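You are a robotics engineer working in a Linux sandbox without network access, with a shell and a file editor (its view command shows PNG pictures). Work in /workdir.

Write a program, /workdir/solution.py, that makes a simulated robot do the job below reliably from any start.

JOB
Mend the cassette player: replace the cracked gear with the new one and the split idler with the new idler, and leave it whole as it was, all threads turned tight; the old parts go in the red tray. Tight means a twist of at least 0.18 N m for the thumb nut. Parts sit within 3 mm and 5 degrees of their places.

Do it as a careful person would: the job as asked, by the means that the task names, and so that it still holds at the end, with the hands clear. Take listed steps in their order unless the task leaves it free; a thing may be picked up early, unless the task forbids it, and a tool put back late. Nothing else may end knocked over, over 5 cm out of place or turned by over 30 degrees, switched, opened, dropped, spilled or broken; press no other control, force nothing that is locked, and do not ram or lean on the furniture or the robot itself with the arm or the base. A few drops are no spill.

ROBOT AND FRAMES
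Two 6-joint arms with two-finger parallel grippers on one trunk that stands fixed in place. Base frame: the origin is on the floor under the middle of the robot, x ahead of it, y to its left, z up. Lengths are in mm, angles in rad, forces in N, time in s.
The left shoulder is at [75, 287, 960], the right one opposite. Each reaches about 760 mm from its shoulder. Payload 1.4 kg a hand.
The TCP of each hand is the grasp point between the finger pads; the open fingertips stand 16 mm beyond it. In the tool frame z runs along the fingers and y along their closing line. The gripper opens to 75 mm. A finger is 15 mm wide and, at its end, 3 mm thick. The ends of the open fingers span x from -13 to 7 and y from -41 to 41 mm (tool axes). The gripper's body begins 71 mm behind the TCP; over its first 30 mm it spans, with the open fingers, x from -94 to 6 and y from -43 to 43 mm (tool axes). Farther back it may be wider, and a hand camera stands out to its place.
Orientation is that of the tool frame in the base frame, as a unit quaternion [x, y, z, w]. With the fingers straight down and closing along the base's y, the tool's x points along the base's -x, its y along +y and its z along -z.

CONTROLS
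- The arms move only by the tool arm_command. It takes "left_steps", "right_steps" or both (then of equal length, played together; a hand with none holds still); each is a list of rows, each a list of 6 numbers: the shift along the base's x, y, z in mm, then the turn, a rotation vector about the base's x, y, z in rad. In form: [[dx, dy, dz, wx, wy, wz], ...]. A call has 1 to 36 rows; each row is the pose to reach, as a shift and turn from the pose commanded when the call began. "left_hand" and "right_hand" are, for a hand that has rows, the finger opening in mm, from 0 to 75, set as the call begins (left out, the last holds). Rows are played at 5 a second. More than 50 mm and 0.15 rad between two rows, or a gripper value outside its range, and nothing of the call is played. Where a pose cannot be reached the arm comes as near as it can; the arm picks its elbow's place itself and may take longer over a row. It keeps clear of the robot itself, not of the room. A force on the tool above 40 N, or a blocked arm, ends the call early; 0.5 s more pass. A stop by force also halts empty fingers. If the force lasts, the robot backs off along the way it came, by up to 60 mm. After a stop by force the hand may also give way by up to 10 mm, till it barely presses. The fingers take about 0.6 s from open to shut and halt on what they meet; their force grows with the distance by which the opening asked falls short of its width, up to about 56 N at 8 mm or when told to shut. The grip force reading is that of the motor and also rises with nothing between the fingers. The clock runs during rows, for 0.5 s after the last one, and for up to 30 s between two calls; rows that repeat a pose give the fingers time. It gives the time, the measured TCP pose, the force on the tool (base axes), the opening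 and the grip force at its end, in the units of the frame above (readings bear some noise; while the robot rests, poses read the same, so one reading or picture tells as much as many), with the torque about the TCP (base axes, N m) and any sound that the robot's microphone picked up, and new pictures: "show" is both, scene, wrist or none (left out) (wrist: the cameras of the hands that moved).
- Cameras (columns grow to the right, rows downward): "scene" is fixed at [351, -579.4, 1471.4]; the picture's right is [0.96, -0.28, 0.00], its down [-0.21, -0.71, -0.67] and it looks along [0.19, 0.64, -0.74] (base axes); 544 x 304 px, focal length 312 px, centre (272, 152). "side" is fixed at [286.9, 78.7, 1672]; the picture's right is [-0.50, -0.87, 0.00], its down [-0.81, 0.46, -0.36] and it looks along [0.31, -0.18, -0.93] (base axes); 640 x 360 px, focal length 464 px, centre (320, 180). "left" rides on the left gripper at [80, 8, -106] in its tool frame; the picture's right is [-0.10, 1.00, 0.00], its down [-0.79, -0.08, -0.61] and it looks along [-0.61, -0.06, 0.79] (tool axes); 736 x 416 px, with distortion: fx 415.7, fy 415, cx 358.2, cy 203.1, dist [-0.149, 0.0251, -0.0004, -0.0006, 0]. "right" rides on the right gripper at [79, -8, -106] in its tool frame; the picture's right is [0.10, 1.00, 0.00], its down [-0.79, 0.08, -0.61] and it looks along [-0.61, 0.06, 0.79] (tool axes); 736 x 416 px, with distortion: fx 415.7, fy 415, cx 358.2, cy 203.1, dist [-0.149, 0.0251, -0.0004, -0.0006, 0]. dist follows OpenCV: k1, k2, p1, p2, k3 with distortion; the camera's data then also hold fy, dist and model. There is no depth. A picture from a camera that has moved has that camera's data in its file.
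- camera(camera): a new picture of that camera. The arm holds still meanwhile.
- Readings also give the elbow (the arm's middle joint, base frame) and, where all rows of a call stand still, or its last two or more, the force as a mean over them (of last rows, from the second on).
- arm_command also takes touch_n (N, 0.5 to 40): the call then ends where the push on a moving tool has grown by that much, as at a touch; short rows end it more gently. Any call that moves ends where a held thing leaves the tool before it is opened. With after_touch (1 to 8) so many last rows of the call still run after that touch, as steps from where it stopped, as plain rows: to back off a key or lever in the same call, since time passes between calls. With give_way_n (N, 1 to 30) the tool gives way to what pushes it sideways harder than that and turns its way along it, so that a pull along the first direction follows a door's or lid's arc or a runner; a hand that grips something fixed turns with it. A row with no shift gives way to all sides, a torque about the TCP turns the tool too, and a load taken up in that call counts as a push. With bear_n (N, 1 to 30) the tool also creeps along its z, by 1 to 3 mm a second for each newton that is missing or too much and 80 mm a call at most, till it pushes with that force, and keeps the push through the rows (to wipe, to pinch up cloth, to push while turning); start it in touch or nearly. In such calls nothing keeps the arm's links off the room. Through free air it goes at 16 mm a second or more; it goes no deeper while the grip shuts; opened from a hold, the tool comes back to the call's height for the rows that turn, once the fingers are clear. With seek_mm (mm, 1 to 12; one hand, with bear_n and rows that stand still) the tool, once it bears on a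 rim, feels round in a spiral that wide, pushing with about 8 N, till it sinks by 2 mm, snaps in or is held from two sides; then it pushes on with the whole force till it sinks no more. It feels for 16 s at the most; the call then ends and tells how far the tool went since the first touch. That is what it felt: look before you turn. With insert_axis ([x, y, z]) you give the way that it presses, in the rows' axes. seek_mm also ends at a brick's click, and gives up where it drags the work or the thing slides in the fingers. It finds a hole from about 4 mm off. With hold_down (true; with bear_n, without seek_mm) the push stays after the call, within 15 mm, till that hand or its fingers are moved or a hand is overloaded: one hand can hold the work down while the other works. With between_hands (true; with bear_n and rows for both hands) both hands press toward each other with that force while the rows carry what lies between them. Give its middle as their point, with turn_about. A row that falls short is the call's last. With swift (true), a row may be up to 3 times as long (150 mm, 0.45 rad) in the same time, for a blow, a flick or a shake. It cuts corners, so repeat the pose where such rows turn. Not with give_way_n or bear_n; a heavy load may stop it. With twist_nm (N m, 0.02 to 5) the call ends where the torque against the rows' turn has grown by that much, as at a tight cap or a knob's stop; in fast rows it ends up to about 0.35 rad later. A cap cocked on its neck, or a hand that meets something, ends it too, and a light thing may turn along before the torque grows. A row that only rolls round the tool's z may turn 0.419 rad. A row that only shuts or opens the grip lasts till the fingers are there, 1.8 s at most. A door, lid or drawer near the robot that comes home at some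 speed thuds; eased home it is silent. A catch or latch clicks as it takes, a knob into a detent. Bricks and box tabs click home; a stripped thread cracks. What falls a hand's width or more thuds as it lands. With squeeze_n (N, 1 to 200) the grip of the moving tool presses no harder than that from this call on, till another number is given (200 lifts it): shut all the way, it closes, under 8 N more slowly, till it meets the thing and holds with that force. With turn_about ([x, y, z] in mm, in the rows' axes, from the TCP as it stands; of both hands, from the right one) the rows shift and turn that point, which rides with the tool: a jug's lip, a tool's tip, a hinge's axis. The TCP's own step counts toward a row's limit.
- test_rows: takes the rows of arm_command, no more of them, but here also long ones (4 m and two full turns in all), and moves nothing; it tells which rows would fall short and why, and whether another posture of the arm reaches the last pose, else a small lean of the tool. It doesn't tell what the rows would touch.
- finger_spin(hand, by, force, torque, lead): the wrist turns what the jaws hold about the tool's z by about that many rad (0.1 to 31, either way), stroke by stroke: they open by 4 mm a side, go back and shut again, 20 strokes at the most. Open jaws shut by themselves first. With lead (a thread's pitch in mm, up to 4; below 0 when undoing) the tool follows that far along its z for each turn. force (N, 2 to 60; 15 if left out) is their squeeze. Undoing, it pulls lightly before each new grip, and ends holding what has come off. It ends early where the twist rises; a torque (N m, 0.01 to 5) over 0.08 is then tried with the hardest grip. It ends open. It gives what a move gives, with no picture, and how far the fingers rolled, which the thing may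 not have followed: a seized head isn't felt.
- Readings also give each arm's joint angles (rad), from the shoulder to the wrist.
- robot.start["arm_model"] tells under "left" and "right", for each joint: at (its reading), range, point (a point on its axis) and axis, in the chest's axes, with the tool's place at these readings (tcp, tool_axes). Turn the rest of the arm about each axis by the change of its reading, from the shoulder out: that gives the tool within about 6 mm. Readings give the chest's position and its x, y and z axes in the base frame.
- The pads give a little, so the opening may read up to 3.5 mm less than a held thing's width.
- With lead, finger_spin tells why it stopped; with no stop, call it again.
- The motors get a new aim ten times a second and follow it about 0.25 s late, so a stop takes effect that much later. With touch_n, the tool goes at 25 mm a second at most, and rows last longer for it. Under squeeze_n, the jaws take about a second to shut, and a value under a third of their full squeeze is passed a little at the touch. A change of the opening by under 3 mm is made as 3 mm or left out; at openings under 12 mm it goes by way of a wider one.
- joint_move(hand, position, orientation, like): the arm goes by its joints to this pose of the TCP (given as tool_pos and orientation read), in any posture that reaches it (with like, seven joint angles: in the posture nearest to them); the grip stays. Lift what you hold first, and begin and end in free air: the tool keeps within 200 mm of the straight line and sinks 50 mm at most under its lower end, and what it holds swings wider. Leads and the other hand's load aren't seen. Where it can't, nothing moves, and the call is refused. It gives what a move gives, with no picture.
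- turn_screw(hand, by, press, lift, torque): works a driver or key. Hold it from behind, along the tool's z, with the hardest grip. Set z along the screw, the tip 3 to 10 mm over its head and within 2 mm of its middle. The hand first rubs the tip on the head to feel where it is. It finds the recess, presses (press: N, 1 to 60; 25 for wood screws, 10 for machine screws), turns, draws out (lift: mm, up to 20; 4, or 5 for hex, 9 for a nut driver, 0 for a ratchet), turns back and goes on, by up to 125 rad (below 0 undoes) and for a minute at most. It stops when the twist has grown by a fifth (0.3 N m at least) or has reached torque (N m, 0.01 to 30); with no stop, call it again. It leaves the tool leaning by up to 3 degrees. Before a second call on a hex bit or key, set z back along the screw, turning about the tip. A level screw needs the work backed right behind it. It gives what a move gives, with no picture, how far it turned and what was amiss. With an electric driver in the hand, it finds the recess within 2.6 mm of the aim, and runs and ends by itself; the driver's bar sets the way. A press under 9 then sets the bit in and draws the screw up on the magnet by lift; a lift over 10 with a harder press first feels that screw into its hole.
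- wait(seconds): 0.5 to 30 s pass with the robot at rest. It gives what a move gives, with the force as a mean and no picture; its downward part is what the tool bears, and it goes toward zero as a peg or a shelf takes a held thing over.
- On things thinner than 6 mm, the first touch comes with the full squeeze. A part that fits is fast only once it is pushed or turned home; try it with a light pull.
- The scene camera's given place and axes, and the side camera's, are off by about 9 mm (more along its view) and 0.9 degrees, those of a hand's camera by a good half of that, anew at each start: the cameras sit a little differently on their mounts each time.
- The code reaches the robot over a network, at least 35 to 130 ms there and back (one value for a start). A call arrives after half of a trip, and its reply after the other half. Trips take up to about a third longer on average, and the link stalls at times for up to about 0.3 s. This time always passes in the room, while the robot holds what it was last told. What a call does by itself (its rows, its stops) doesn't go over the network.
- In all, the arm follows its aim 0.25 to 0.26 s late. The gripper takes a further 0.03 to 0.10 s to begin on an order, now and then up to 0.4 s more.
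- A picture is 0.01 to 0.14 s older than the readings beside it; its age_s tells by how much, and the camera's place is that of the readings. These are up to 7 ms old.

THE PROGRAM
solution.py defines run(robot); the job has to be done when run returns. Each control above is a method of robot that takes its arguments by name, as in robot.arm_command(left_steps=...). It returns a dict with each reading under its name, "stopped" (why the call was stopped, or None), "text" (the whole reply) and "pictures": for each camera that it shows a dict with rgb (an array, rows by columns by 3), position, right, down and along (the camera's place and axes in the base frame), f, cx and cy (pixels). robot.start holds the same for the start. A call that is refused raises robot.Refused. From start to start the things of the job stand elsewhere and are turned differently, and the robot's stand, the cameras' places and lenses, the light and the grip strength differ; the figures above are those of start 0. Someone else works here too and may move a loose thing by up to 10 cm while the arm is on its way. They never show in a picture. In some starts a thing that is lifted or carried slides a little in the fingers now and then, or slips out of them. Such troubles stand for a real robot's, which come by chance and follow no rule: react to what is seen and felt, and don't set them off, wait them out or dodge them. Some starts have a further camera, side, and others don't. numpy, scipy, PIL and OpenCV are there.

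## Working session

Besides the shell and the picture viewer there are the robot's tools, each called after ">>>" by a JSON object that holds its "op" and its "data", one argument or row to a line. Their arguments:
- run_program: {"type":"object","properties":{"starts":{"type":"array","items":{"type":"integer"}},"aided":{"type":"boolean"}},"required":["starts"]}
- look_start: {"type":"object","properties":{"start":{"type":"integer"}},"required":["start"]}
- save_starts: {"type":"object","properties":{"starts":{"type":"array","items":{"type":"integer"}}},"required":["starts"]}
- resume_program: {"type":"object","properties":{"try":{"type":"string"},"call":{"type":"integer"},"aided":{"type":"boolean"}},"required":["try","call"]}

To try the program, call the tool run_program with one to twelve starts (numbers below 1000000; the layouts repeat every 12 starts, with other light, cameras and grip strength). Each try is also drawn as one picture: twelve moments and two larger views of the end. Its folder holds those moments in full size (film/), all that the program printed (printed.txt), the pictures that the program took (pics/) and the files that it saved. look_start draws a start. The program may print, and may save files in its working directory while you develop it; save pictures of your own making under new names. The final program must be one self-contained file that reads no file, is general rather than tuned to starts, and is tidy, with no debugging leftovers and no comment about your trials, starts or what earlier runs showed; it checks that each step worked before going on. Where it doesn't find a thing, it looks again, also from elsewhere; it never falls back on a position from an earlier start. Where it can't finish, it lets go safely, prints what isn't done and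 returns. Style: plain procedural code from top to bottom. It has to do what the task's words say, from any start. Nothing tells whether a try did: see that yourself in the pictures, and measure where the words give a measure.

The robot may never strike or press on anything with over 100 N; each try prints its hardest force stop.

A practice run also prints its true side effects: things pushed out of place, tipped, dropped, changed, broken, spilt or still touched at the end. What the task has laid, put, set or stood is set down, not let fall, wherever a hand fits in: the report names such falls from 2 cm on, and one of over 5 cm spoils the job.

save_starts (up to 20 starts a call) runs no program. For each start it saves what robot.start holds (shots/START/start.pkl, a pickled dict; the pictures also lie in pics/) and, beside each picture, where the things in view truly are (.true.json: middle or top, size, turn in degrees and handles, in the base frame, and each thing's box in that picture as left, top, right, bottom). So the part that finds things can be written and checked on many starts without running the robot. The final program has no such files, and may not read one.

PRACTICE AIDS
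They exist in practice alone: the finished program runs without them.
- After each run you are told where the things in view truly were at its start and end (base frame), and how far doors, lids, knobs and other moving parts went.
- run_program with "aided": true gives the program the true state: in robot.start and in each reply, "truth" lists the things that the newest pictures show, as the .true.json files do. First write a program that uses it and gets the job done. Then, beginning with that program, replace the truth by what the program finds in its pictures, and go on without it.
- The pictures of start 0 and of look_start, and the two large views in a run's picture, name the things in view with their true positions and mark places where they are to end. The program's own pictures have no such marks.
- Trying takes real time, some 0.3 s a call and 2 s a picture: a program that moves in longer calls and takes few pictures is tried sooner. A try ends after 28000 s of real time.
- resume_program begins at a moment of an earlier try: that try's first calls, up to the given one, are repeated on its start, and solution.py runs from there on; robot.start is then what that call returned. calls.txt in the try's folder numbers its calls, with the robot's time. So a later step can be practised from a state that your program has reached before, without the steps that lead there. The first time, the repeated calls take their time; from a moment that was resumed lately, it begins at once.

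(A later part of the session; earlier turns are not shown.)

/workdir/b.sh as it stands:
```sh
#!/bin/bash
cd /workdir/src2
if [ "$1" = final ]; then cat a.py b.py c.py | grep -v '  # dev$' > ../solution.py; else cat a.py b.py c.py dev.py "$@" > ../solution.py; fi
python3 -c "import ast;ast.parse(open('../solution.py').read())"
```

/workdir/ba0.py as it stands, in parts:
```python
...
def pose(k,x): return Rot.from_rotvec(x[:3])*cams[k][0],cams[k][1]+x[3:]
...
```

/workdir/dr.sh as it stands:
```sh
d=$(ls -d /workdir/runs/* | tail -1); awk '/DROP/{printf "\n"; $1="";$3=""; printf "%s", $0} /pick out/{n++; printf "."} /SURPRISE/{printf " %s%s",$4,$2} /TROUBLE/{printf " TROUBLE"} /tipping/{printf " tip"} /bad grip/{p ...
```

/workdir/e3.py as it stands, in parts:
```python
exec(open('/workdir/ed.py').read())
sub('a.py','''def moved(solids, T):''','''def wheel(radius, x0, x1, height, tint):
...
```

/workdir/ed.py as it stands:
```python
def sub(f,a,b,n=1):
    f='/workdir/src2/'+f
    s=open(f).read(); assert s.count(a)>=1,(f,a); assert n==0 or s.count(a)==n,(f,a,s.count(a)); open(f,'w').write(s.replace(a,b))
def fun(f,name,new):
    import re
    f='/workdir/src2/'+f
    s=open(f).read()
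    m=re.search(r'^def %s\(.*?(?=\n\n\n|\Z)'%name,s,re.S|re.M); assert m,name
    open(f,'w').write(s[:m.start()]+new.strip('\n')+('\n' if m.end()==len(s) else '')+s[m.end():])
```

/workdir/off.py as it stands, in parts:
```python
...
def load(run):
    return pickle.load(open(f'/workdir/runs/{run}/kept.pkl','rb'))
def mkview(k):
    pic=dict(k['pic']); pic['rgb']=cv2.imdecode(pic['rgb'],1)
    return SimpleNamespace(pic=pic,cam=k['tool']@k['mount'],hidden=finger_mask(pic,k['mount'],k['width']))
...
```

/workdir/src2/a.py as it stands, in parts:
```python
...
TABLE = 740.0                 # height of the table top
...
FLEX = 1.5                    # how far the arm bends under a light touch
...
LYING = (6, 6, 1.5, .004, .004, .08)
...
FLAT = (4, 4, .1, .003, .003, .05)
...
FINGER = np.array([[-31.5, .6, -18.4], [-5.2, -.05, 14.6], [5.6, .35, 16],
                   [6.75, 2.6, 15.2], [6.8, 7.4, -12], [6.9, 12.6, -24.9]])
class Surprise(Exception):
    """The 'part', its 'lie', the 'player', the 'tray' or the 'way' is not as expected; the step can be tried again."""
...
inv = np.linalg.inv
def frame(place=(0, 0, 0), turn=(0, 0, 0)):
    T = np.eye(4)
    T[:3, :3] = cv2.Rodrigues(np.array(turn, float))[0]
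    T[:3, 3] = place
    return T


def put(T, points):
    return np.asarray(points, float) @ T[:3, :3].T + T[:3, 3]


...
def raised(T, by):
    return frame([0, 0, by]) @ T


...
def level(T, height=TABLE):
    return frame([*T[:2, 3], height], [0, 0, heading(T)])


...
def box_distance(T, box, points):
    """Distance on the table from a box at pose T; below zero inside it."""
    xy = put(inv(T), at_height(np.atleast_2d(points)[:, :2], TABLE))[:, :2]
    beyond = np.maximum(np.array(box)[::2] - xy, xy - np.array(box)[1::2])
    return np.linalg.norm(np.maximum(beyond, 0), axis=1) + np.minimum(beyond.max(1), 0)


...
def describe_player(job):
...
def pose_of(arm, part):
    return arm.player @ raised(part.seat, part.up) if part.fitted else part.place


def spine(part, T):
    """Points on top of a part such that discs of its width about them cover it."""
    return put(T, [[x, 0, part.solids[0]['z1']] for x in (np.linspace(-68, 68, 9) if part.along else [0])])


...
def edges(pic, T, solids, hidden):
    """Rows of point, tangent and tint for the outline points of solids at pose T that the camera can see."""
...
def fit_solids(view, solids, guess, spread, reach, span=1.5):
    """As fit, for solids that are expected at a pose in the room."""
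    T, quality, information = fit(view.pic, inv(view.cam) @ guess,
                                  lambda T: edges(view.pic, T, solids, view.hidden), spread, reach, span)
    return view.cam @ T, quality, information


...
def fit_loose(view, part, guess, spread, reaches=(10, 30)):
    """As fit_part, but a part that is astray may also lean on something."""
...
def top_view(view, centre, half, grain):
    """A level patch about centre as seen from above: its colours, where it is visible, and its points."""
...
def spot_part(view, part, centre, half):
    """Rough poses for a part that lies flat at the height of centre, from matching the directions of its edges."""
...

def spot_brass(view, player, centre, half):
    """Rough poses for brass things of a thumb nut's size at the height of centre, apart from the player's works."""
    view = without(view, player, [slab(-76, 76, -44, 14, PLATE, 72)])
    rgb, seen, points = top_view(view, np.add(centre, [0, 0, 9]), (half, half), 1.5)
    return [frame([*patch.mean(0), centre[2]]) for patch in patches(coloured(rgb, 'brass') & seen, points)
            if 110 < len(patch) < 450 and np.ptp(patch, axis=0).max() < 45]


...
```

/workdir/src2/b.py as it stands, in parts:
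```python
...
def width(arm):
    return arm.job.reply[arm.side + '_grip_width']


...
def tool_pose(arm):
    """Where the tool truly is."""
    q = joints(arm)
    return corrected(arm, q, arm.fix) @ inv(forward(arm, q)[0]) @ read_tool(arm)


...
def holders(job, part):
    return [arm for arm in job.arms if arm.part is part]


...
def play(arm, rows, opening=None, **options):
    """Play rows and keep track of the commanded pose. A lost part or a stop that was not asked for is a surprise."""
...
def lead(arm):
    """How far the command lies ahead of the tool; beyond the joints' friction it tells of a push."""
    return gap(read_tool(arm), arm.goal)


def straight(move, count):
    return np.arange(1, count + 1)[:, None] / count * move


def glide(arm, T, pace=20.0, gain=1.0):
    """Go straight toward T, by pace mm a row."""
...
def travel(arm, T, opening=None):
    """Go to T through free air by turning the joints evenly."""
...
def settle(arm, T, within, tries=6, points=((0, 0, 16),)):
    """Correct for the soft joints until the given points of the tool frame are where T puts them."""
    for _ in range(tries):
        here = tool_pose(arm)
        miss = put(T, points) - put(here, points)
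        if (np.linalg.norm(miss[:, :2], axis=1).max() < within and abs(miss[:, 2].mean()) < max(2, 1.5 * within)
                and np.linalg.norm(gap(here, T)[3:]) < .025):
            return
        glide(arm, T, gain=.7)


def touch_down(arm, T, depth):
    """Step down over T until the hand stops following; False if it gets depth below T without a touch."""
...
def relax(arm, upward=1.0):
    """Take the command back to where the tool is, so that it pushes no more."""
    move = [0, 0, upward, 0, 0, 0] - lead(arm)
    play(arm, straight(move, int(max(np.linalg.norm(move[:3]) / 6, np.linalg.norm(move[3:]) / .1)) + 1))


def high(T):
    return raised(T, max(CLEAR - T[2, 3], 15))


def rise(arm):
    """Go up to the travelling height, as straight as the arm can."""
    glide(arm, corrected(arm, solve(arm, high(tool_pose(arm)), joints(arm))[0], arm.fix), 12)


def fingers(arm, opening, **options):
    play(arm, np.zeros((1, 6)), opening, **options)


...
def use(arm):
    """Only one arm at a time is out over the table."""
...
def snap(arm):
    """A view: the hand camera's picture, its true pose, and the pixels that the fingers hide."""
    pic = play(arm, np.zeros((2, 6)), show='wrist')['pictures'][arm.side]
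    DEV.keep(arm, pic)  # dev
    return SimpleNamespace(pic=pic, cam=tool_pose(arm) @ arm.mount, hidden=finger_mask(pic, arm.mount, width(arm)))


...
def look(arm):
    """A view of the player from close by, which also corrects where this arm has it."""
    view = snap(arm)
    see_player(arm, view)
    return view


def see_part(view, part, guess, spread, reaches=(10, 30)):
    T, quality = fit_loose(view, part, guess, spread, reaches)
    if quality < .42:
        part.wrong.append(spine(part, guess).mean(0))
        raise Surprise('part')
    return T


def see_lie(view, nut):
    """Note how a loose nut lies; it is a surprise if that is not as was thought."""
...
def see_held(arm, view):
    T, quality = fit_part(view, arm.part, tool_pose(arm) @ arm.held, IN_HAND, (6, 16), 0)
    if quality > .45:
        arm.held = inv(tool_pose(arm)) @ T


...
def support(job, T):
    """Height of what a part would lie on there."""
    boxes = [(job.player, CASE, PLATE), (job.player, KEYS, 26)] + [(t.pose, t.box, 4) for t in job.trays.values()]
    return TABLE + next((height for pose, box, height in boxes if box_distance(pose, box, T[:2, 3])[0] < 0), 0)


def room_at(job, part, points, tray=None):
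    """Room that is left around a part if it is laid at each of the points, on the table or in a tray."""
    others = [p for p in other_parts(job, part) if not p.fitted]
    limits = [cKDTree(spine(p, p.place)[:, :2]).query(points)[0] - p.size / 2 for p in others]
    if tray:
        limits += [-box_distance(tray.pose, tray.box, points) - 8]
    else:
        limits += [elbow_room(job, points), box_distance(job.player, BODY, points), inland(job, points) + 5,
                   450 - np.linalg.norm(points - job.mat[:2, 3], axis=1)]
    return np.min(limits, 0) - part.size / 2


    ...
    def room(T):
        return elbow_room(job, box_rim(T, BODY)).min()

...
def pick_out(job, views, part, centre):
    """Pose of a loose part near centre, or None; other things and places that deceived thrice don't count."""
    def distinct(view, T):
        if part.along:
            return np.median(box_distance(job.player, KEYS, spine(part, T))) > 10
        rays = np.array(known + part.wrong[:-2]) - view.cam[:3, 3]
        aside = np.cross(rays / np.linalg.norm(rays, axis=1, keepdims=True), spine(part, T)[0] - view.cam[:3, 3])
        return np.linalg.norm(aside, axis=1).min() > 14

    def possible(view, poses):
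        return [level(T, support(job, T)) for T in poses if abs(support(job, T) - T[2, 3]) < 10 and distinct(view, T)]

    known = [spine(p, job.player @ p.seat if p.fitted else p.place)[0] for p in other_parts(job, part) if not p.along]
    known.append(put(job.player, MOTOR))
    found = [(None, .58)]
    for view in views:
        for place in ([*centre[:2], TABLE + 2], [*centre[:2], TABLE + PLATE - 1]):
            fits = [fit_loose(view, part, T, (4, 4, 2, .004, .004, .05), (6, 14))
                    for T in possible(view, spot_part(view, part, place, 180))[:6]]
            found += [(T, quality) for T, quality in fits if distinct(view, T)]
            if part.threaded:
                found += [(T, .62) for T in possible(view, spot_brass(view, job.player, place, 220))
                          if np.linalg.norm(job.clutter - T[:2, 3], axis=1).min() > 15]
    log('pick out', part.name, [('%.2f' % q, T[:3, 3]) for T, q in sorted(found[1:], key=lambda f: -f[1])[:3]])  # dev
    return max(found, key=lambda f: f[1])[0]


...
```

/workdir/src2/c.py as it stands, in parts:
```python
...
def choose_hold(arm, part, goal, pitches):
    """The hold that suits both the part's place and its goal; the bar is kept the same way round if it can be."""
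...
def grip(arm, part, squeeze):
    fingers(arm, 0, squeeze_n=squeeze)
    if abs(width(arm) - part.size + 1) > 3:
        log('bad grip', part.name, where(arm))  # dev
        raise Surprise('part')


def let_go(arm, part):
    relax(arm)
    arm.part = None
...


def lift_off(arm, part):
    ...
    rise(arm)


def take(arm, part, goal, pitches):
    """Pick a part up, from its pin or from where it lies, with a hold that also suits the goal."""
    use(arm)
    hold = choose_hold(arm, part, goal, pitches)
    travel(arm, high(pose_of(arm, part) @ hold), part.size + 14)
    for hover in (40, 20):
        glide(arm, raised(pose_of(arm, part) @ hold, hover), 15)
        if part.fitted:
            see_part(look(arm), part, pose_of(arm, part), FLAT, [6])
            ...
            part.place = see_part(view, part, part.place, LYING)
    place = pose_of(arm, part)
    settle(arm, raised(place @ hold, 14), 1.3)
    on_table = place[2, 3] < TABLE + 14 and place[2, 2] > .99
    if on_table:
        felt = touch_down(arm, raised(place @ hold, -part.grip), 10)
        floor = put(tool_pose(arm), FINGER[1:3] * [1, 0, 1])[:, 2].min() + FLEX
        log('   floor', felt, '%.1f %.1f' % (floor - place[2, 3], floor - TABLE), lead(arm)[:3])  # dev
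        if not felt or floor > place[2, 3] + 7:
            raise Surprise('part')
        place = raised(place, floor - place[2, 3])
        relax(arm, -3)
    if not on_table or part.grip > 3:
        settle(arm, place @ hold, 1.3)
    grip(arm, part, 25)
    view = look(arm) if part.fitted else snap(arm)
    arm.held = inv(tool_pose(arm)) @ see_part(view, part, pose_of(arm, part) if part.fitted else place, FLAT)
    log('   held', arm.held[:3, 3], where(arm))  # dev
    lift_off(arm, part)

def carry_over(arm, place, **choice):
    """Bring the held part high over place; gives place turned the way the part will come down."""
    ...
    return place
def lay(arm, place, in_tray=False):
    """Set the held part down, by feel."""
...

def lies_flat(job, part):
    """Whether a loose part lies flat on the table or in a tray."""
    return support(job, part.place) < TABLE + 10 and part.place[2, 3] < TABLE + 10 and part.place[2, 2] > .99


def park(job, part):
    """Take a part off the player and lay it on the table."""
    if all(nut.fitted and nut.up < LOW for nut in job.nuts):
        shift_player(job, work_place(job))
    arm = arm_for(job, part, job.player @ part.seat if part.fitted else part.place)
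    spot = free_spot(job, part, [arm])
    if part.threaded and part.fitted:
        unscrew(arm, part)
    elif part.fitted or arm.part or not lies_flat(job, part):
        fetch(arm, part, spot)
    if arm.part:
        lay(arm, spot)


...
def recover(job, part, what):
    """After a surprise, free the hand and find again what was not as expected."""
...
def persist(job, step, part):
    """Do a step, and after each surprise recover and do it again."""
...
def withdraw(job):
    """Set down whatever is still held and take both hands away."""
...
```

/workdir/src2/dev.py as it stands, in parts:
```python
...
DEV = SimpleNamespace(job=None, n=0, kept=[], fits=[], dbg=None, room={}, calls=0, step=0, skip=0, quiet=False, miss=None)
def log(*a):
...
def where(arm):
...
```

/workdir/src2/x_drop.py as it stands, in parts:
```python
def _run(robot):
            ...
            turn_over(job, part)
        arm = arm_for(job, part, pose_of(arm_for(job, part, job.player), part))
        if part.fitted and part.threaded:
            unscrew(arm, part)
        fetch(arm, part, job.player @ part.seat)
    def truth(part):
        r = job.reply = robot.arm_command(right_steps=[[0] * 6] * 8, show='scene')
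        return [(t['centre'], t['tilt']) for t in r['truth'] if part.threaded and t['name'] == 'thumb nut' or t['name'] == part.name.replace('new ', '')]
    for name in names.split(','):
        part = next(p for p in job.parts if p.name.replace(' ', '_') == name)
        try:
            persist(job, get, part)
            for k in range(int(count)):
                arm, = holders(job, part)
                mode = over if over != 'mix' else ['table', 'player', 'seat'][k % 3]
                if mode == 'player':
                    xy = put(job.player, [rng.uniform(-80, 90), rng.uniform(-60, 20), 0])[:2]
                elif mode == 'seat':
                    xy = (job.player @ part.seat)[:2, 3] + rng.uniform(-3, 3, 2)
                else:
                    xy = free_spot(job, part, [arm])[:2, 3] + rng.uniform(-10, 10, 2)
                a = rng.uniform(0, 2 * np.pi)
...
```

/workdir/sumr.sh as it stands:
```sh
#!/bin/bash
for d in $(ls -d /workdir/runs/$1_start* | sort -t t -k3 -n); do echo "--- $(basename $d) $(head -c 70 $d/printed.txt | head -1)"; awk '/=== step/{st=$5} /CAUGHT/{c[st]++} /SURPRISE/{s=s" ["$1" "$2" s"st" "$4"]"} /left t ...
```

View /workdir/v.png

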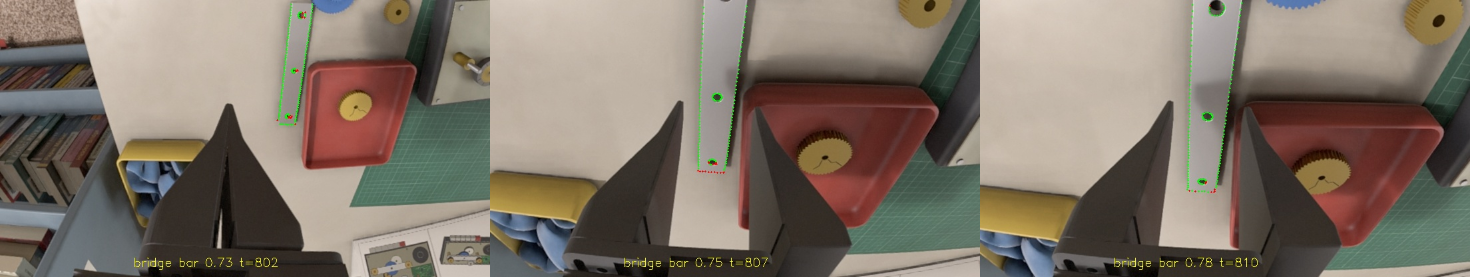

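```bash
cd /workdir; cat > tmp1.py <<'E'
exec(open('/workdir/ed.py').read())
sub('c.py',"def take(arm, part, goal, pitches):",'''def slide_clear(arm, part, hold):
    """Press the shut fingers on a loose part that they can't get around, and slide it to where it has more room."""
    job = arm.job
    glide(arm, raised(part.place @ hold, 40), 10)
    part.place = see_part(snap(arm), part, part.place, LYING)
    tray = next((t for t in job.trays.values() if box_distance(t.pose, t.box, part.place[:2, 3])[0] < 0), None)
    move = max((30 * np.array([np.cos(way), np.sin(way)]) for way in np.arange(8) * np.pi / 4),
               key=lambda move: room_at(job, part, spine(part, part.place)[:, :2] + move, tray).min())
    T = raised(part.place @ hold, part.solids[0]['z1'] - part.grip)
    fingers(arm, 0)
    settle(arm, raised(T, 12), 2)
    if touch_down(arm, T, 6):
        play(arm, straight([*move, 0, 0, 0, 0], 8))
    log('   slid', move)  # dev


def take(arm, part, goal, pitches):''',1)
sub('c.py',"""        if not felt or floor > place[2, 3] + 7:
            raise Surprise('part')
""","""        if not felt or floor > place[2, 3] + 7:
            slide_clear(arm, part, hold)
            raise Surprise('part')
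""",1)
E
python3 tmp1.py; ./b.sh x_drop.py; sed -i 's|/ badgrip/|&|; s|/bad grip/{printf " badgrip"}|& /   slid/{printf " SLID"}|' dr.sh; cat dr.sh | cut -c1-400
```

```text
d=$(ls -d /workdir/runs/* | tail -1); awk '/DROP/{printf "\n"; $1="";$3=""; printf "%s", $0} /pick out/{n++; printf "."} /SURPRISE/{printf " %s%s",$4,$2} /TROUBLE/{printf " TROUBLE"} /tipping/{printf " tip"} /bad grip/{printf " badgrip"} /   slid/{printf " SLID"} /   held/{printf " HELD"} /SAID/{printf " SAID"}' $d/log.txt | sed 's/\.0,/,/g' | cut -c1-260; echo; tail -2 $d/printed.txt | cut -c1-20
```

>>> {"op": "resume_program", "data": {
  "try": "037_start30",
  "call": 448,
  "aided": true
}}

```text
start 30: the program ran to its end; ended at 1285 s after 360 calls; force stops 0; side effects: deck tray is still touched; picture: runs/041_start30/film.png
truly, at the start (base frame, mm): cassette player middle [524.0, 75.0, 776.0], turned -53.0 degrees; gear middle [460.0, 315.0, 748.0], turned -90.0 degrees; idler middle [470.0, 384.0, 748.0], turned 94.0 degrees; reel wheel middle [552.0, 53.0, 782.0], turned -53.0 degrees; bridge bar middle [552.0, 53.0, 797.0], turned -53.0 degrees; thumb nut middle [513.0, 105.0, 808.0], turned -53.0 degrees; thumb nut middle [591.0, 0.0, 808.0], turned -53.0 degrees; cracked gear middle [520.0, 59.0, 777.0], turned -53.0 degrees; split idler middle [581.0, 48.0, 777.0], turned -53.0 degrees; deck scrap top [534.0, -183.0, 744.0], turned -85.0 degrees; red tray middle [534.0, -183.0, 752.0], turned -85.0 degrees; blue tray middle [525.0, 335.0, 746.0], turned -90.0 degrees
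truly, at the end (base frame, mm): cassette player middle [409.0, 15.0, 776.0], turned -81.0 degrees; gear middle [398.0, 1.0, 777.0], turned -142.0 degrees; idler middle [296.0, 476.0, 951.0], turned 92.0 degrees; reel wheel middle [390.0, -212.0, 749.0], turned -2.0 degrees; bridge bar middle [434.0, -17.0, 792.0], turned -81.0 degrees; thumb nut middle [393.0, 185.0, 747.0], turned -81.0 degrees; thumb nut middle [395.0, -163.0, 747.0], turned -122.0 degrees; cracked gear middle [517.0, -183.0, 748.0], turned 165.0 degrees; split idler middle [447.0, -35.0, 778.0], turned -81.0 degrees; deck scrap top [534.0, -183.0, 744.0], turned -85.0 degrees; blue tray middle [349.0, 424.0, 947.0], turned -92.0 degrees; red tray middle [534.0, -183.0, 752.0], turned -85.0 degrees; yellow tub middle [660.0, -442.0, 762.0], turned -90.0 degrees
```

```bash
cd /workdir; ./dr.sh
```

```text
 HELD
 #141  bridge_bar 0 table [([466, -271, 744.0], 0)] part#141. HELD
 #159  bridge_bar 1 player [([398, 27, 785.0], 164)] part#159. HELD HELD
 #193  bridge_bar 2 seat [([434, -17, 792.0], 94)] part#193.. SAID way#239 SAID SAID SAID SAID SAID. SAID SAID. SAID SAID. SAID SAID. SAID SAID. SAID SAID SAID SAID SAID SAID SAID SAID SAID SAID SAID SAID SAID SAID SAID SAID SAID SAID SAID SAID SAID badgrip pa
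```

```bash
cd /workdir/runs/041_start30; awk '/DROP bridge_bar 2/{p=1} p' log.txt | sed 's/np.float64//g;s/array//g;s/  */ /g' | cut -c1-190 | grep -v "see bridge bar" | grep -v "^ *[0-9]* #[0-9]* SAID.*out of reach" | head -24;  awk '/DROP bridge_bar 2/{p=1} p' log.txt | grep -v "see bridge bar" | tail -12 | sed 's/np.float64//g;s/array//g;s/  */ /g' | cut -c1-190; cat /workdir/runs/03[07]*/log.txt | grep "see bridge bar" | awk '{m=0; for(i=6;i<=9;i++) if($i ~ /^0\./ && $i>m) m=$i; h[int(m*20)/20]++} END{for(k in h) print k,h[k]}' | sort -n | tr '\n' ';'
```

```text
 907 #193 DROP bridge_bar 2 seat [([434.0, -17.0, 792.0], 94)]
 907 #193 SURPRISE part tip [17.2 1.4 92.4] ax [-0.5 -0.7] yaw 180 q2 1.07 q5 -1.05 w 32.6 F [0.6, 0.1, -0.8] Mz -0.05 lead [-0.7 0.9 -0.9 -0.4 -0.2 0.5] [('bridge bar', [434.0, -17.0, 792.0
 913 #194 look 0.70 [ 0.6 -0.5 0.3 0. -0. 0.1]
 913 #195 sits False 0.31 up 1.2
 915 #219 pick out bridge bar [('0.54', ([327.2, 85.1, 737.3])), ('0.51', ([ 526.1, -106.7, 743.2])), ('0.51', ([ 525.8, -106.8, 743.2]))]
 920 #233 pick out bridge bar [('0.59', ([326.2, 60.2, 742.2])), ('0.55', ([524.6, -97.7, 738.6])), ('0.48', ([ 505.1, -100.2, 738.3]))]
 920 #233 === step 3 get bridge bar call 555
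 920 #233 take bridge bar right pitch 0.0 cost 3.3 d 437 turn 0.8
 936 #237 steps 3.6/-76 0.4/-79 0.2/-83
 936 #237 floor True 24.7 22.0 [-13. 1.8 -83.1]
 945 #239 SAID stops so far: 1 | stopped in row 1 (right hand): the arm was blocked (hand on something outside); the commanded pose is now the measured one
 945 #239 SURPRISE way tip [-78.9 -64.6 32.6] ax [1.1 3.6] yaw -178 q2 1.21 q5 -0.81 w 0.0 F [0.9, 2.1, 3.0] Mz -0.01 lead [0. 0. 0. 0. 0. 0.] [('bridge bar', [434.0, -17.0, 792.0], -81.0, 9
 946 #239 SAID stops so far: 1
 948 #239 SAID stops so far: 1
 952 #239 SAID stops so far: 1
 952 #239 BIG LEAD [ 2.3 -2.9 13.8 -1.2 1.5 -0.2]
 954 #239 SAID stops so far: 1
 955 #239 SAID stops so far: 1
 955 #253 pick out bridge bar [('0.53', ([321.7, -13. , 740.4])), ('0.53', ([322. , -30.9, 741.2])), ('0.52', ([322.4, -42.5, 740.7]))]
 958 #253 SAID stops so far: 1
 959 #253 SAID stops so far: 1
 959 #273 pick out bridge bar [('0.56', ([298.5, 116. , 741.1])), ('0.52', ([290.9, 160.3, 740.2])), ('0.39', ([ 433.8, -104.4, 776.9]))]
 964 #273 SAID stops so far: 1
 965 #273 SAID stops so far: 1
1276 #635 SAID stops so far: 1
1276 #635 steps 2.2/-4 4.2/-4 3.5/-4 0.2/-8 0.2/-12
1276 #635 floor True 6.8 3.0 [ 1.5 2.9 -12. ]
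1277 #635 SAID stops so far: 1
1280 #635 SAID stops so far: 1
1280 #635 bad grip bridge bar tip [-250. 102.6 2.8] ax [0.7 6.2] yaw 81 q2 1.41 q5 0.17 w 2.7 F [0.6, -0.4, 3.5] Mz -0.04 lead [ 0.5 -1.2 -3.1 -0.1 0.2 -0.6]
1280 #635 TROUBLE the part was again and again not as expected
1280 #635 TROUBLE the part was again and again not as expected
1281 #635 SAID stops so far: 1
1283 #635 SAID stops so far: 1
1285 #635 SAID stops so far: 1
1285 #635 END cpu 50 calls 805 pics 65
0.45 1;0.5 1;0.65 1;0.7 15;0.75 90;0.8 99;0.85 10;
```

```bash
cd /workdir; cat > t8.py <<'E'
exec(open('off.py').read())
job=pickle.load(open('runs/037_start30/ck7.pkl','rb'))[0]
fresh=SimpleNamespace(); describe_player(fresh); bar=fresh.bar; bar.fitted=False; bar.astray=True
rows=[]
for run in ('040_start30','041_start30','039_start30'):
  K=load(run); n=0
  for i,k in enumerate(K):
    if k['tool'][2,3]<880 or k['part'] or (run[:3]=='039' and k['n']<545): continue
    n+=1
    if n>(3 if run[:3]=='040' else 16): break
    v=mkview(k); P=k['player']
    tr=[t for t in k['truth'] if t['name']=='bridge bar']
    c=k['tool'][:3,3]
    for h in (742,771):
      for T in [T for T in spot_part(v,bar,[c[0],c[1],h],180) if abs(support(job,T)-h)<10][:4]:
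        T2,q=fit_loose(v,bar,level(T,support(job,T)),(4,4,2,.004,.004,.05),[6,14])
        if q<.5: continue
        qh=fit_solids(v,bar.solids[1:],T2,(1.5,.7,.1,.001,.001,.001),3)[1]
        d=np.linalg.norm(T2[:2,3]-tr[0]['centre'][:2]) if tr else 999
        rows.append((d<20,round(float(q),2),round(float(qh),2),run[:3],int(d)))
print('TRUE',sorted({r[1:] for r in rows if r[0]}))
F=sorted({r[1:] for r in rows if not r[0]})
print('FALSE by q',F[-8:]); print('FALSE by holes',sorted(F,key=lambda r:r[1])[-8:])
E
python3 t8.py
```

```text
TRUE [(0.66, 0.74, '040', 2), (0.67, 0.71, '041', 4), (0.67, 0.73, '040', 3), (0.71, 0.51, '041', 5), (0.72, 0.65, '040', 3), (0.73, 0.63, '040', 3), (0.73, 0.73, '040', 3)]
FALSE by q [(0.64, 0.42, '039', 999), (0.64, 0.52, '041', 93), (0.64, 0.56, '041', 281), (0.65, 0.43, '041', 260), (0.66, 0.44, '041', 99), (0.66, 0.49, '041', 96), (0.66, 0.49, '041', 100), (0.66, 0.59, '041', 299)]
FALSE by holes [(0.63, 0.55, '039', 999), (0.52, 0.56, '039', 999), (0.55, 0.56, '039', 999), (0.63, 0.56, '041', 103), (0.64, 0.56, '041', 281), (0.53, 0.57, '041', 119), (0.66, 0.59, '041', 299), (0.58, 0.61, '039', 999)]
```

```bash
cd /workdir; python3 - <<'E'
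s=open('t8.py').read()
s=s.replace("qh=fit_solids(v,bar.solids[1:],T2,(1.5,.7,.1,.001,.001,.001),3)[1]","qh=holes(v,T2)")
s=s.replace("rows=[]","""rows=[]
def holes(view,T):
    out=[]
    for x in (-65,0,65):
        rgb,seen,points=top_view(view,put(T,[x,0,8]),(9,9),1.0)
        r=np.linalg.norm(points-put(T,[x,0,8]),axis=2); g=rgb.sum(2)
        if seen.all(): out.append(np.percentile(g[(r>6.5)&(r<8.5)],10)/np.percentile(g[r<4],25))
    return sorted(out)[-2] if len(out)>1 else 0
""")
open('t8.py','w').write(s)
E
python3 t8.py
```

```text
TRUE [(0.66, 3.07, '040', 2), (0.67, 2.4, '041', 4), (0.67, 3.23, '040', 3), (0.71, 0.0, '041', 5), (0.72, 3.18, '040', 3), (0.72, 3.2, '040', 3), (0.73, 2.77, '040', 3), (0.73, 2.82, '040', 3), (0.73, 2.83, '040', 3), (0.73, 3.19, '040', 3), (0.73, 3.2, '040', 3)]
FALSE by q [(0.64, 0.85, '041', 281), (0.64, 0.87, '039', 999), (0.64, 1.06, '041', 248), (0.65, 0.91, '041', 260), (0.66, 0.0, '041', 96), (0.66, 0.59, '041', 100), (0.66, 0.79, '041', 299), (0.66, 0.98, '041', 99)]
FALSE by holes [(0.62, 0.98, '039', 999), (0.66, 0.98, '041', 99), (0.54, 0.99, '041', 138), (0.57, 1.02, '041', 97), (0.61, 1.03, '039', 999), (0.64, 1.06, '041', 248), (0.51, 1.08, '041', 83), (0.63, 1.08, '041', 233)]
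```

```bash
cd /workdir; cat > tmp1.py <<'E'
exec(open('/workdir/ed.py').read())
sub('a.py',"def spot_brass(",'''def shows_holes(view, T):
    """Whether dark holes show where a bridge bar at pose T has them, which tells it from other straight edges."""
    count = 0
    for hole in put(T, [[x, 0, 8] for x in (-65, 0, 65)]):
        rgb, seen, points = top_view(view, hole, (9, 9), 1.0)
        light, radius = rgb.sum(2), np.linalg.norm(points - hole, axis=2)
        ring, middle = light[np.abs(radius - 7.5) < 1], light[radius < 4]
        count += seen.all() and np.percentile(ring, 10) > 1.4 * np.percentile(middle, 25)
    return count >= 2


def spot_brass(''',1)
sub('b.py',"found += [(T, quality) for T, quality in fits if distinct(view, T)]","found += [(T, quality) for T, quality in fits if (shows_holes if part.along else distinct)(view, T)]",1)
sub('c.py',"""        log('bad grip', part.name, where(arm))  # dev
""","""        log('bad grip', part.name, where(arm))  # dev
        fingers(arm, max(width(arm) + 6, part.size + 12))
""",1)
sub('b.py',"""        here = tool_pose(arm)
        miss = put(T, points) - put(here, points)
""","""        here = tool_pose(arm)
        miss = put(T, points) - put(here, points)
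        if lead(arm)[2] < -14 or np.linalg.norm(lead(arm)[:2]) > 20:
            log('SETTLE blocked', lead(arm))  # dev
            return
""",1)
sub('b.py',"until the given points of the tool frame are where T puts them.","until points of the tool frame are where T puts them, or the hand is held up.",1)
E
python3 tmp1.py; sed -i 's/fingers(arm, max(width(arm) + 6, part.size + 12))/fingers(arm, np.clip(width(arm) + 6, part.size + 12, 75))/' src2/c.py; sed -i 's|/BIG LEAD/{s=s" \[LEAD\]"}|& /SETTLE/{s=s" [SETTLE s"st"]"} /   slid/{s=s" [SLID]"}|' sumr.sh; sed -i 's|/SAID/{printf " SAID"}|/SETTLE/{printf " SETTLE"} /stopped in/{printf " STOP"}|' dr.sh
cat >> src2/x_drop.py <<'E'

_free_spot = free_spot
def free_spot(job, part, arms, tray=None):
    if DEV.step == 1 and part.along and not getattr(DEV, 'once', 0):
        DEV.once = 1
        t = job.trays['red']
        c = min((t.pose @ frame([s * 93, 0, 0], [0, 0, np.pi / 2]) for s in (-1, 1)), key=lambda T: T[1, 3])
        return c
    return _free_spot(job, part, arms, tray)
E
python3 - <<'E'
s=open('/workdir/src2/x_drop.py').read()
s=s.replace("            for k in range(int(count)):\n","            if part.along:\n                arm, = holders(job, part); lay(arm, free_spot(job, part, [arm])); log('DROP laid', truth(part)); persist(job, get, part)\n            for k in range(int(count)):\n")
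s=s.replace("DEV.step == 1 and part.along","part.along")
open('/workdir/src2/x_drop.py','w').write(s)
E
./b.sh x_drop.py; echo "bridge_bar 4 6 mix" > drop.txt
```

```text
(no output)
```

>>> {"op": "resume_program", "data": {
  "try": "037_start30",
  "call": 448,
  "aided": true
}}

```text
start 30: the program ran to its end; ended at 1260 s after 378 calls; force stops 0; side effects: none; picture: runs/042_start30/film.png
truly, at the start (base frame, mm): cassette player middle [524.0, 75.0, 776.0], turned -53.0 degrees; gear middle [460.0, 315.0, 748.0], turned -90.0 degrees; idler middle [470.0, 384.0, 748.0], turned 94.0 degrees; reel wheel middle [552.0, 53.0, 782.0], turned -53.0 degrees; bridge bar middle [552.0, 53.0, 797.0], turned -53.0 degrees; thumb nut middle [513.0, 105.0, 808.0], turned -53.0 degrees; thumb nut middle [591.0, 0.0, 808.0], turned -53.0 degrees; cracked gear middle [520.0, 59.0, 777.0], turned -53.0 degrees; split idler middle [581.0, 48.0, 777.0], turned -53.0 degrees; deck scrap top [534.0, -183.0, 744.0], turned -85.0 degrees; red tray middle [534.0, -183.0, 752.0], turned -85.0 degrees; blue tray middle [525.0, 335.0, 746.0], turned -90.0 degrees
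truly, at the end (base frame, mm):
```

```bash
cd /workdir; ./dr.sh
```

```text
 HELD
 #142  laid [([436, -192, 744.0], 0)] HELD
 #145  bridge_bar 0 table [([494, -304, 759.0], 11)] part#145. HELD HELD
 #167  bridge_bar 1 player [([392, -36, 781.0], 9)] part#167. HELD HELD
 #201  bridge_bar 2 seat [([450, -19, 789.0], 168)] part#201. HELD HELD
 #237  bridge_bar 3 table [([544, -347, 744.0], 180)] part#237. HELD
 #255  bridge_bar 4 player [([437, -65, 776.0], 0)] part#255... HELD HELD
 #333  bridge_bar 5 seat [([458, -19, 788.0], 175)] part#333.. HELD HELD
```

```bash
cd /workdir; ls runs/042_start30 | grep -v "^d[0-9]" | tr '\n' ' '; tail -4 runs/042_start30/log.txt | cut -c1-150; python3 - <<'E'
import pickle,numpy as np
exec(open('off.py').read())
job=pickle.load(open('runs/037_start30/ck7.pkl','rb'))[0]
print(job.trays['red'].pose[:2], job.trays['red'].box)
im=cv2.imread('runs/042_start30/film.png'); print(im.shape); cv2.imwrite('v.png',cv2.resize(im[im.shape[0]*3//5:],None,fx=.6,fy=.6))
E
```

```text
calls.txt ck0.pkl ck1.pkl ck2.pkl ck3.pkl ck4.pkl ck5.pkl ck6.pkl ck7.pkl ck8.pkl film film.png kept.pkl log.txt pics printed.txt solution.py 1243 #394    see bridge bar 0.69 0.69 0.71 0.71 [ 0.1 -0.2 -0.1  0.1 -0.  -0.2]
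1252 #394      steps 3.1/-1 3.3/-2 3.3/-2 2.5/-4 0.8/-7 0.2/-11
1252 #394 lay bridge bar True [ 1.3 -0.4 -2.5] [ -1.6   1.1 -10.8] [ 491.3 -300.4  737.5]
1260 #394 END cpu 28 calls 819 pics 59
[[   1.    -0.1    0.   527.2]
 [   0.1    1.     0.  -178.2]] [-80.  80. -65.  65.]
(1000, 1280, 3)
```

View /workdir/v.png

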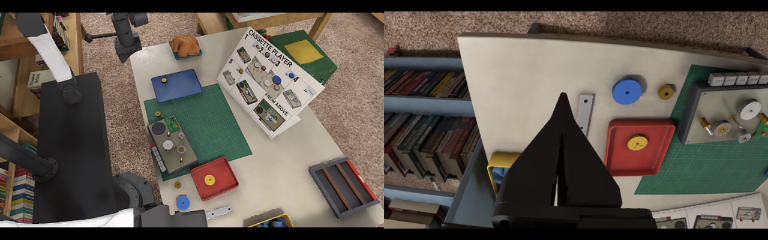

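```bash
cd /workdir; python3 - <<'E'
s=open('/workdir/src2/x_drop.py').read()
s=s[:s.index("\n_free_spot = free_spot")]
s=s.replace("            if part.along:\n                arm, = holders(job, part); lay(arm, free_spot(job, part, [arm])); log('DROP laid', truth(part)); persist(job, get, part)\n","")
open('/workdir/src2/x_drop.py','w').write(s)
h=s[:s.index("    for name in names")]
h+='''    t = job.trays['red'].pose
    for part, place in ((job.bar, t @ frame([-20, -80, 0])), (job.bar, job.player @ frame([0, 87, 0])),
                        (job.old[1], t @ frame([52, -38, 4])), (job.reel, t @ frame([-106, 5, 0]))):
        try:
            persist(job, get, part)
            arm, = holders(job, part)
            place = carry_over(arm, place)
            see_held(arm, snap(arm))
            glide(arm, raised(place, 42) @ inv(arm.held), 10)
            settle(arm, raised(place, 32 - part.grip) @ inv(arm.held), 1)
            let_go(arm, part)
            part.place = place
            rise(arm)
            log('DROP', part.name, truth(part))
            recover(job, part, 'part')
            persist(job, get, part)
            persist(job, park, part)
        except Trouble as tr:
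            log('TROUBLE', tr)
    withdraw(job)
'''
open('/workdir/src2/x_tight.py','w').write(h)
E
./b.sh x_tight.py
```

```text
(no output)
```

>>> {"op": "resume_program", "data": {
  "try": "037_start30",
  "call": 448,
  "aided": true
}}

```text
start 30: the program ran to its end; ended at 1535 s after 570 calls; force stops 0; side effects: none; picture: runs/043_start30/film.png
truly, at the start (base frame, mm): cassette player middle [524.0, 75.0, 776.0], turned -53.0 degrees; gear middle [460.0, 315.0, 748.0], turned -90.0 degrees; idler middle [470.0, 384.0, 748.0], turned 94.0 degrees; reel wheel middle [552.0, 53.0, 782.0], turned -53.0 degrees; bridge bar middle [552.0, 53.0, 797.0], turned -53.0 degrees; thumb nut middle [513.0, 105.0, 808.0], turned -53.0 degrees; thumb nut middle [591.0, 0.0, 808.0], turned -53.0 degrees; cracked gear middle [520.0, 59.0, 777.0], turned -53.0 degrees; split idler middle [581.0, 48.0, 777.0], turned -53.0 degrees; deck scrap top [534.0, -183.0, 744.0], turned -85.0 degrees; red tray middle [534.0, -183.0, 752.0], turned -85.0 degrees; blue tray middle [525.0, 335.0, 746.0], turned -90.0 degrees
truly, at the end (base frame, mm): cassette player middle [409.0, 15.0, 776.0], turned -81.0 degrees; gear middle [398.0, 2.0, 777.0], turned -145.0 degrees; idler middle [470.0, 383.0, 748.0], turned 94.0 degrees; reel wheel middle [396.0, -230.0, 749.0], turned -45.0 degrees; bridge bar middle [521.0, -290.0, 744.0], turned -178.0 degrees; thumb nut middle [393.0, 185.0, 747.0], turned -81.0 degrees; thumb nut middle [395.0, -163.0, 747.0], turned -122.0 degrees; cracked gear middle [520.0, -178.0, 748.0], turned 157.0 degrees; split idler middle [401.0, -302.0, 744.0], turned -151.0 degrees; deck scrap top [537.0, -182.0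, 744.0], turned -91.0 degrees; blue tray middle [525.0, 334.0, 746.0], turned -90.0 degrees; red tray middle [537.0, -182.0, 752.0], turned -91.0 degrees; yellow tub middle [660.0, -442.0, 762.0], turned -90.0 degrees
```

```bash
cd /workdir; ./dr.sh; grep -E " floor |slid|SETTLE| take " runs/043_start30/log.txt | cut -c1-100
```

```text
 HELD
 #142  bridge bar [([517, -265, 744.0], 0)] part#142. SETTLE SETTLE SLID part#160. badgrip part#176. badgrip part#192. badgrip part#208. badgrip part#224. badgrip part#240. badgrip part#256. badgrip part#272. badgrip part#288. badgrip TROUBLE TROUBLE badgrip p
 #459  split idler [([582, -215, 748.0], 0)] part#459. part#463. HELD HELD
 #476  reel wheel [([423, -189, 749.0], 0)] part#476. HELD

 770 #138 take bridge bar right pitch 0.0 cost 0.3 d 399 turn -0.0
 784 #140    floor True 0.3 -1.8 [ -2.   -1.4 -12.7]
 809 #154 take bridge bar right pitch 0.0 cost 32.1 d 436 turn 0.0
 818 #158 SETTLE blocked [  1.3   2.5 -15.5   0.   -0.   -0. ]
 820 #158    floor True 24.7 22.4 [  3.1   3.1 -23.1]
 827 #160 SETTLE blocked [-12.3  -9.3 -14.1  -0.    0.1   0. ]
 832 #160    slid [ -0. -30.]
 837 #172 take bridge bar right pitch 0.0 cost 0.4 d 439 turn 0.1
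 852 #176    floor True 3.9 1.5 [ -0.8  -0.4 -14.5]
 865 #188 take bridge bar right pitch 0.0 cost 0.4 d 439 turn 0.2
 881 #192    floor True 4.0 1.8 [ -1.    0.2 -11.2]
 894 #204 take bridge bar right pitch 0.0 cost 0.4 d 439 turn 0.2
 908 #208    floor True 4.4 2.0 [ -3.1  -0.2 -13.1]
 921 #220 take bridge bar right pitch 0.0 cost 0.4 d 439 turn 0.2
 935 #224    floor True 4.7 1.9 [ -0.4   0.3 -12.6]
 948 #236 take bridge bar right pitch 0.0 cost 0.4 d 439 turn 0.1
 963 #240    floor True 4.9 2.2 [ -3.4   0.9 -12.9]
 976 #252 take bridge bar right pitch 0.0 cost 0.4 d 439 turn 0.1
 992 #256    floor True 4.3 2.1 [  1.6  -0.1 -14.2]
1004 #268 take bridge bar right pitch 0.0 cost 0.4 d 440 turn 0.1
1018 #272    floor True 4.4 1.5 [ -1.9   1.1 -11.3]
1031 #284 take bridge bar right pitch 0.0 cost 0.4 d 440 turn 0.1
1046 #288    floor True 4.4 1.9 [ -2.4   0.9 -13.4]
1059 #300 take bridge bar right pitch 0.0 cost 0.4 d 440 turn 0.1
1072 #304    floor True 4.0 1.9 [ -1.7   0.3 -10.7]
1080 #304 take bridge bar right pitch 0.0 cost 0.4 d 440 turn 0.1
1092 #308    floor True 4.3 1.9 [ -1.7  -0.3 -11.3]
1106 #320 take bridge bar right pitch 0.0 cost 0.4 d 441 turn 0.1
1121 #324    floor True 5.2 2.1 [ -3.6   0.3 -14.4]
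1134 #336 take bridge bar right pitch 0.0 cost 0.4 d 441 turn 0.1
1149 #340    floor True 2.1 2.0 [ -0.4  -1.3 -11.8]
1162 #352 take bridge bar right pitch 0.0 cost 0.4 d 440 turn 0.1
1178 #356    floor True 4.5 1.8 [ -2.3  -0.9 -14.6]
1191 #368 take bridge bar right pitch 0.0 cost 0.4 d 440 turn 0.1
1207 #372    floor True 4.3 1.5 [ -3.4  -1.  -14. ]
1220 #384 take bridge bar right pitch 0.0 cost 0.4 d 440 turn 0.1
1235 #388    floor True 4.1 2.0 [ -0.    2.2 -11.3]
1248 #400 take bridge bar right pitch 0.0 cost 0.4 d 441 turn 0.1
1262 #404    floor True 4.4 1.8 [ -1.6   0.6 -11.4]
1275 #416 take bridge bar right pitch 0.0 cost 0.4 d 440 turn 0.1
1289 #420    floor True 4.5 2.0 [ -1.6   0.5 -13.4]
1302 #432 take bridge bar right pitch 0.0 cost 0.4 d 441 turn 0.1
1320 #436    floor True 4.6 1.9 [ -3.1   0.5 -14.3]
1333 #448 take bridge bar right pitch 0.0 cost 0.4 d 441 turn 0.1
1348 #452    floor True 3.8 1.8 [ -3.9   0.7 -13.2]
1355 #452 take split idler right pitch 0.1 cost 1.1 d 463 turn -0.5
1394 #461 take split idler right pitch 0.6 cost 23.8 d 518 turn -0.8
1406 #465 take split idler right pitch 0.5 cost 6.2 d 526 turn -0.2
1421 #469    floor True 0.7 3.4 [ -1.6   0.  -13. ]
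1446 #472 take reel wheel right pitch 0.0 cost 0.4 d 335 turn -0.0
1463 #474    floor True 0.8 -0.8 [ -1.1   0.3 -13.5]
1489 #484 take reel wheel right pitch 0.2 cost 3.1 d 370 turn -0.3
1507 #488    floor True -0.9 -0.7 [  1.   -1.1 -12.6]
```

```bash
cd /workdir/runs/043_start30; awk '$1>=837 && $1<=856' log.txt | sed 's/np.float64//g;s/array//g;s/  */ /g' | cut -c1-230 | tail -9; grep "bad grip" log.txt | sed 's/.* w \([0-9.]*\) .*/\1/' | tr '\n' ' '; python3 - <<'E'
import cv2,numpy as np,pickle
ims=[cv2.resize(cv2.imread('d%03d.jpg'%n),(490,277)) for n in (160,176,192)]
cv2.imwrite('/workdir/v.png',np.hstack(ims[:3]))
E
```

```text
 837 #172 see bridge bar 0.30 0.15 0.48 0.33 [ 0.3 -0.1 7.8 2.2 3.5 -2.9]
 837 #172 pick out bridge bar [('0.71', ([ 520. , -291.9, 737.2])), ('0.71', ([ 520. , -291.9, 737.2]))]
 837 #172 take bridge bar right pitch 0.0 cost 0.4 d 439 turn 0.1
 843 #173 see bridge bar 0.77 0.62 0.77 0.62 [-1.4 -1.6 1.4 -0. 0.1 0. ]
 843 #174 see bridge bar 0.78 0.63 0.78 0.63 [-1.9 -1.4 2.3 2.1 1.2 0. ]
 845 #175 see bridge bar 0.76 0.61 0.76 0.61 [ 0.5 0.3 -0.9 -0. 0.2 0. ]
 845 #176 see bridge bar 0.76 0.61 0.76 0.61 [ 0.2 0.4 -0.6 1.2 0.7 -0. ]
 852 #176 steps 4.4/-4 4.0/-4 2.8/-5 2.1/-7 -0.0/-11 0.4/-15
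 852 #176 floor True 3.9 1.5 [ -0.8 -0.4 -14.5]
24.5 24.5 24.5 24.5 24.5 24.5 24.5 24.5 24.5 24.5 24.5 24.5 24.5 24.5 24.5 24.5 24.5 24.5 24.5 
```

View /workdir/v.png

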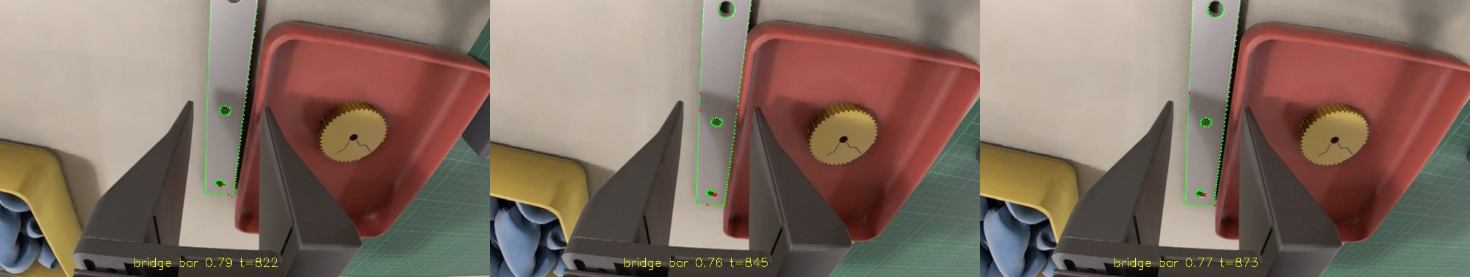

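```bash
cd /workdir; cat > tmp1.py <<'E'
exec(open('/workdir/ed.py').read())
sub('c.py',"""    job = arm.job
    glide(arm, raised(part.place @ hold, 40), 10)
""","""    job = arm.job
    relax(arm)
    glide(arm, raised(part.place @ hold, 45), 10)
""",1)
fun('c.py','take','''def close_on(arm, part, hold):
    """Go down on a part and grip it, feeling for the table if it lies there; gives its pose."""
    place = pose_of(arm, part)
    settle(arm, raised(place @ hold, 14), 1.3)
    on_table = place[2, 3] < TABLE + 14 and place[2, 2] > .99
    if on_table:
        felt = touch_down(arm, raised(place @ hold, -part.grip), 10)
        floor = put(tool_pose(arm), FINGER[1:3] * [1, 0, 1])[:, 2].min() + FLEX
        log('   floor', felt, '%.1f %.1f' % (floor - place[2, 3], floor - TABLE), lead(arm)[:3])  # dev
        if not felt or floor > place[2, 3] + 7:
            raise Surprise('part')
        place = raised(place, floor - place[2, 3])
        relax(arm, -3)
    if not on_table or part.grip > 3:
        settle(arm, place @ hold, 1.3)
    grip(arm, part, 25)
    return place


def take(arm, part, goal, pitches):
    """Pick a part up, from its pin or from where it lies, with a hold that also suits the goal."""
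    use(arm)
    hold = choose_hold(arm, part, goal, pitches)
    travel(arm, high(pose_of(arm, part) @ hold), part.size + 14)
    for hover in (40, 20):
        glide(arm, raised(pose_of(arm, part) @ hold, hover), 15)
        if part.fitted:
            see_part(look(arm), part, pose_of(arm, part), FLAT, [6])
        else:
            view = snap(arm)
            if part.threaded and hover == 40:
                see_lie(view, part)
            part.place = see_part(view, part, part.place, LYING)
    try:
        place = close_on(arm, part, hold)
    except Surprise:
        if not part.fitted and lies_flat(arm.job, part):
            slide_clear(arm, part, hold)
        raise
    view = look(arm) if part.fitted else snap(arm)
    arm.held = inv(tool_pose(arm)) @ see_part(view, part, pose_of(arm, part) if part.fitted else place, FLAT)
    log('   held', arm.held[:3, 3], where(arm))  # dev
    lift_off(arm, part)
''')
s=open('src2/c.py').read()
i=s.index('def lies_flat'); j=s.index('def park(')
blk=s[i:j]; s=s[:i]+s[j:]
open('src2/c.py','w').write(s)
sub('b.py','def room_at(',blk+'def room_at(',1)
E
python3 tmp1.py; sed -i 's/(job.old\[1\], t @ frame(\[52, -38, 4\])), (job.reel, t @ frame(\[-106, 5, 0\]))/(job.bar, t @ frame([0, -79, 0]))/' src2/x_tight.py; ./b.sh x_tight.py
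```

```text
(no output)
```

>>> {"op": "resume_program", "data": {
  "try": "037_start30",
  "call": 448,
  "aided": true
}}

```text
start 30: the program ran to its end; ended at 1150 s after 305 calls; force stops 0; side effects: none; picture: runs/044_start30/film.png
truly, at the start (base frame, mm): cassette player middle [524.0, 75.0, 776.0], turned -53.0 degrees; gear middle [460.0, 315.0, 748.0], turned -90.0 degrees; idler middle [470.0, 384.0, 748.0], turned 94.0 degrees; reel wheel middle [552.0, 53.0, 782.0], turned -53.0 degrees; bridge bar middle [552.0, 53.0, 797.0], turned -53.0 degrees; thumb nut middle [513.0, 105.0, 808.0], turned -53.0 degrees; thumb nut middle [591.0, 0.0, 808.0], turned -53.0 degrees; cracked gear middle [520.0, 59.0, 777.0], turned -53.0 degrees; split idler middle [581.0, 48.0, 777.0], turned -53.0 degrees; deck scrap top [534.0, -183.0, 744.0], turned -85.0 degrees; red tray middle [534.0, -183.0, 752.0], turned -85.0 degrees; blue tray middle [525.0, 335.0, 746.0], turned -90.0 degrees
truly, at the end (base frame, mm): cassette player middle [409.0, 15.0, 776.0], turned -81.0 degrees; gear middle [398.0, 2.0, 777.0], turned -145.0 degrees; idler middle [470.0, 383.0, 748.0], turned 94.0 degrees; reel wheel middle [395.0, -236.0, 749.0], turned -48.0 degrees; bridge bar middle [490.0, -304.0, 744.0], turned -1.0 degrees; thumb nut middle [393.0, 185.0, 747.0], turned -81.0 degrees; thumb nut middle [395.0, -163.0, 747.0], turned -122.0 degrees; cracked gear middle [518.0, -183.0, 748.0], turned 166.0 degrees; split idler middle [447.0, -36.0, 777.0], turned -81.0 degrees; deck scrap top [535.0, -183.0, 744.0], turned -85.0 degrees; blue tray middle [525.0, 334.0, 746.0], turned -90.0 degrees; red tray middle [535.0, -183.0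, 752.0], turned -85.0 degrees; yellow tub middle [660.0, -442.0, 762.0], turned -90.0 degrees
```

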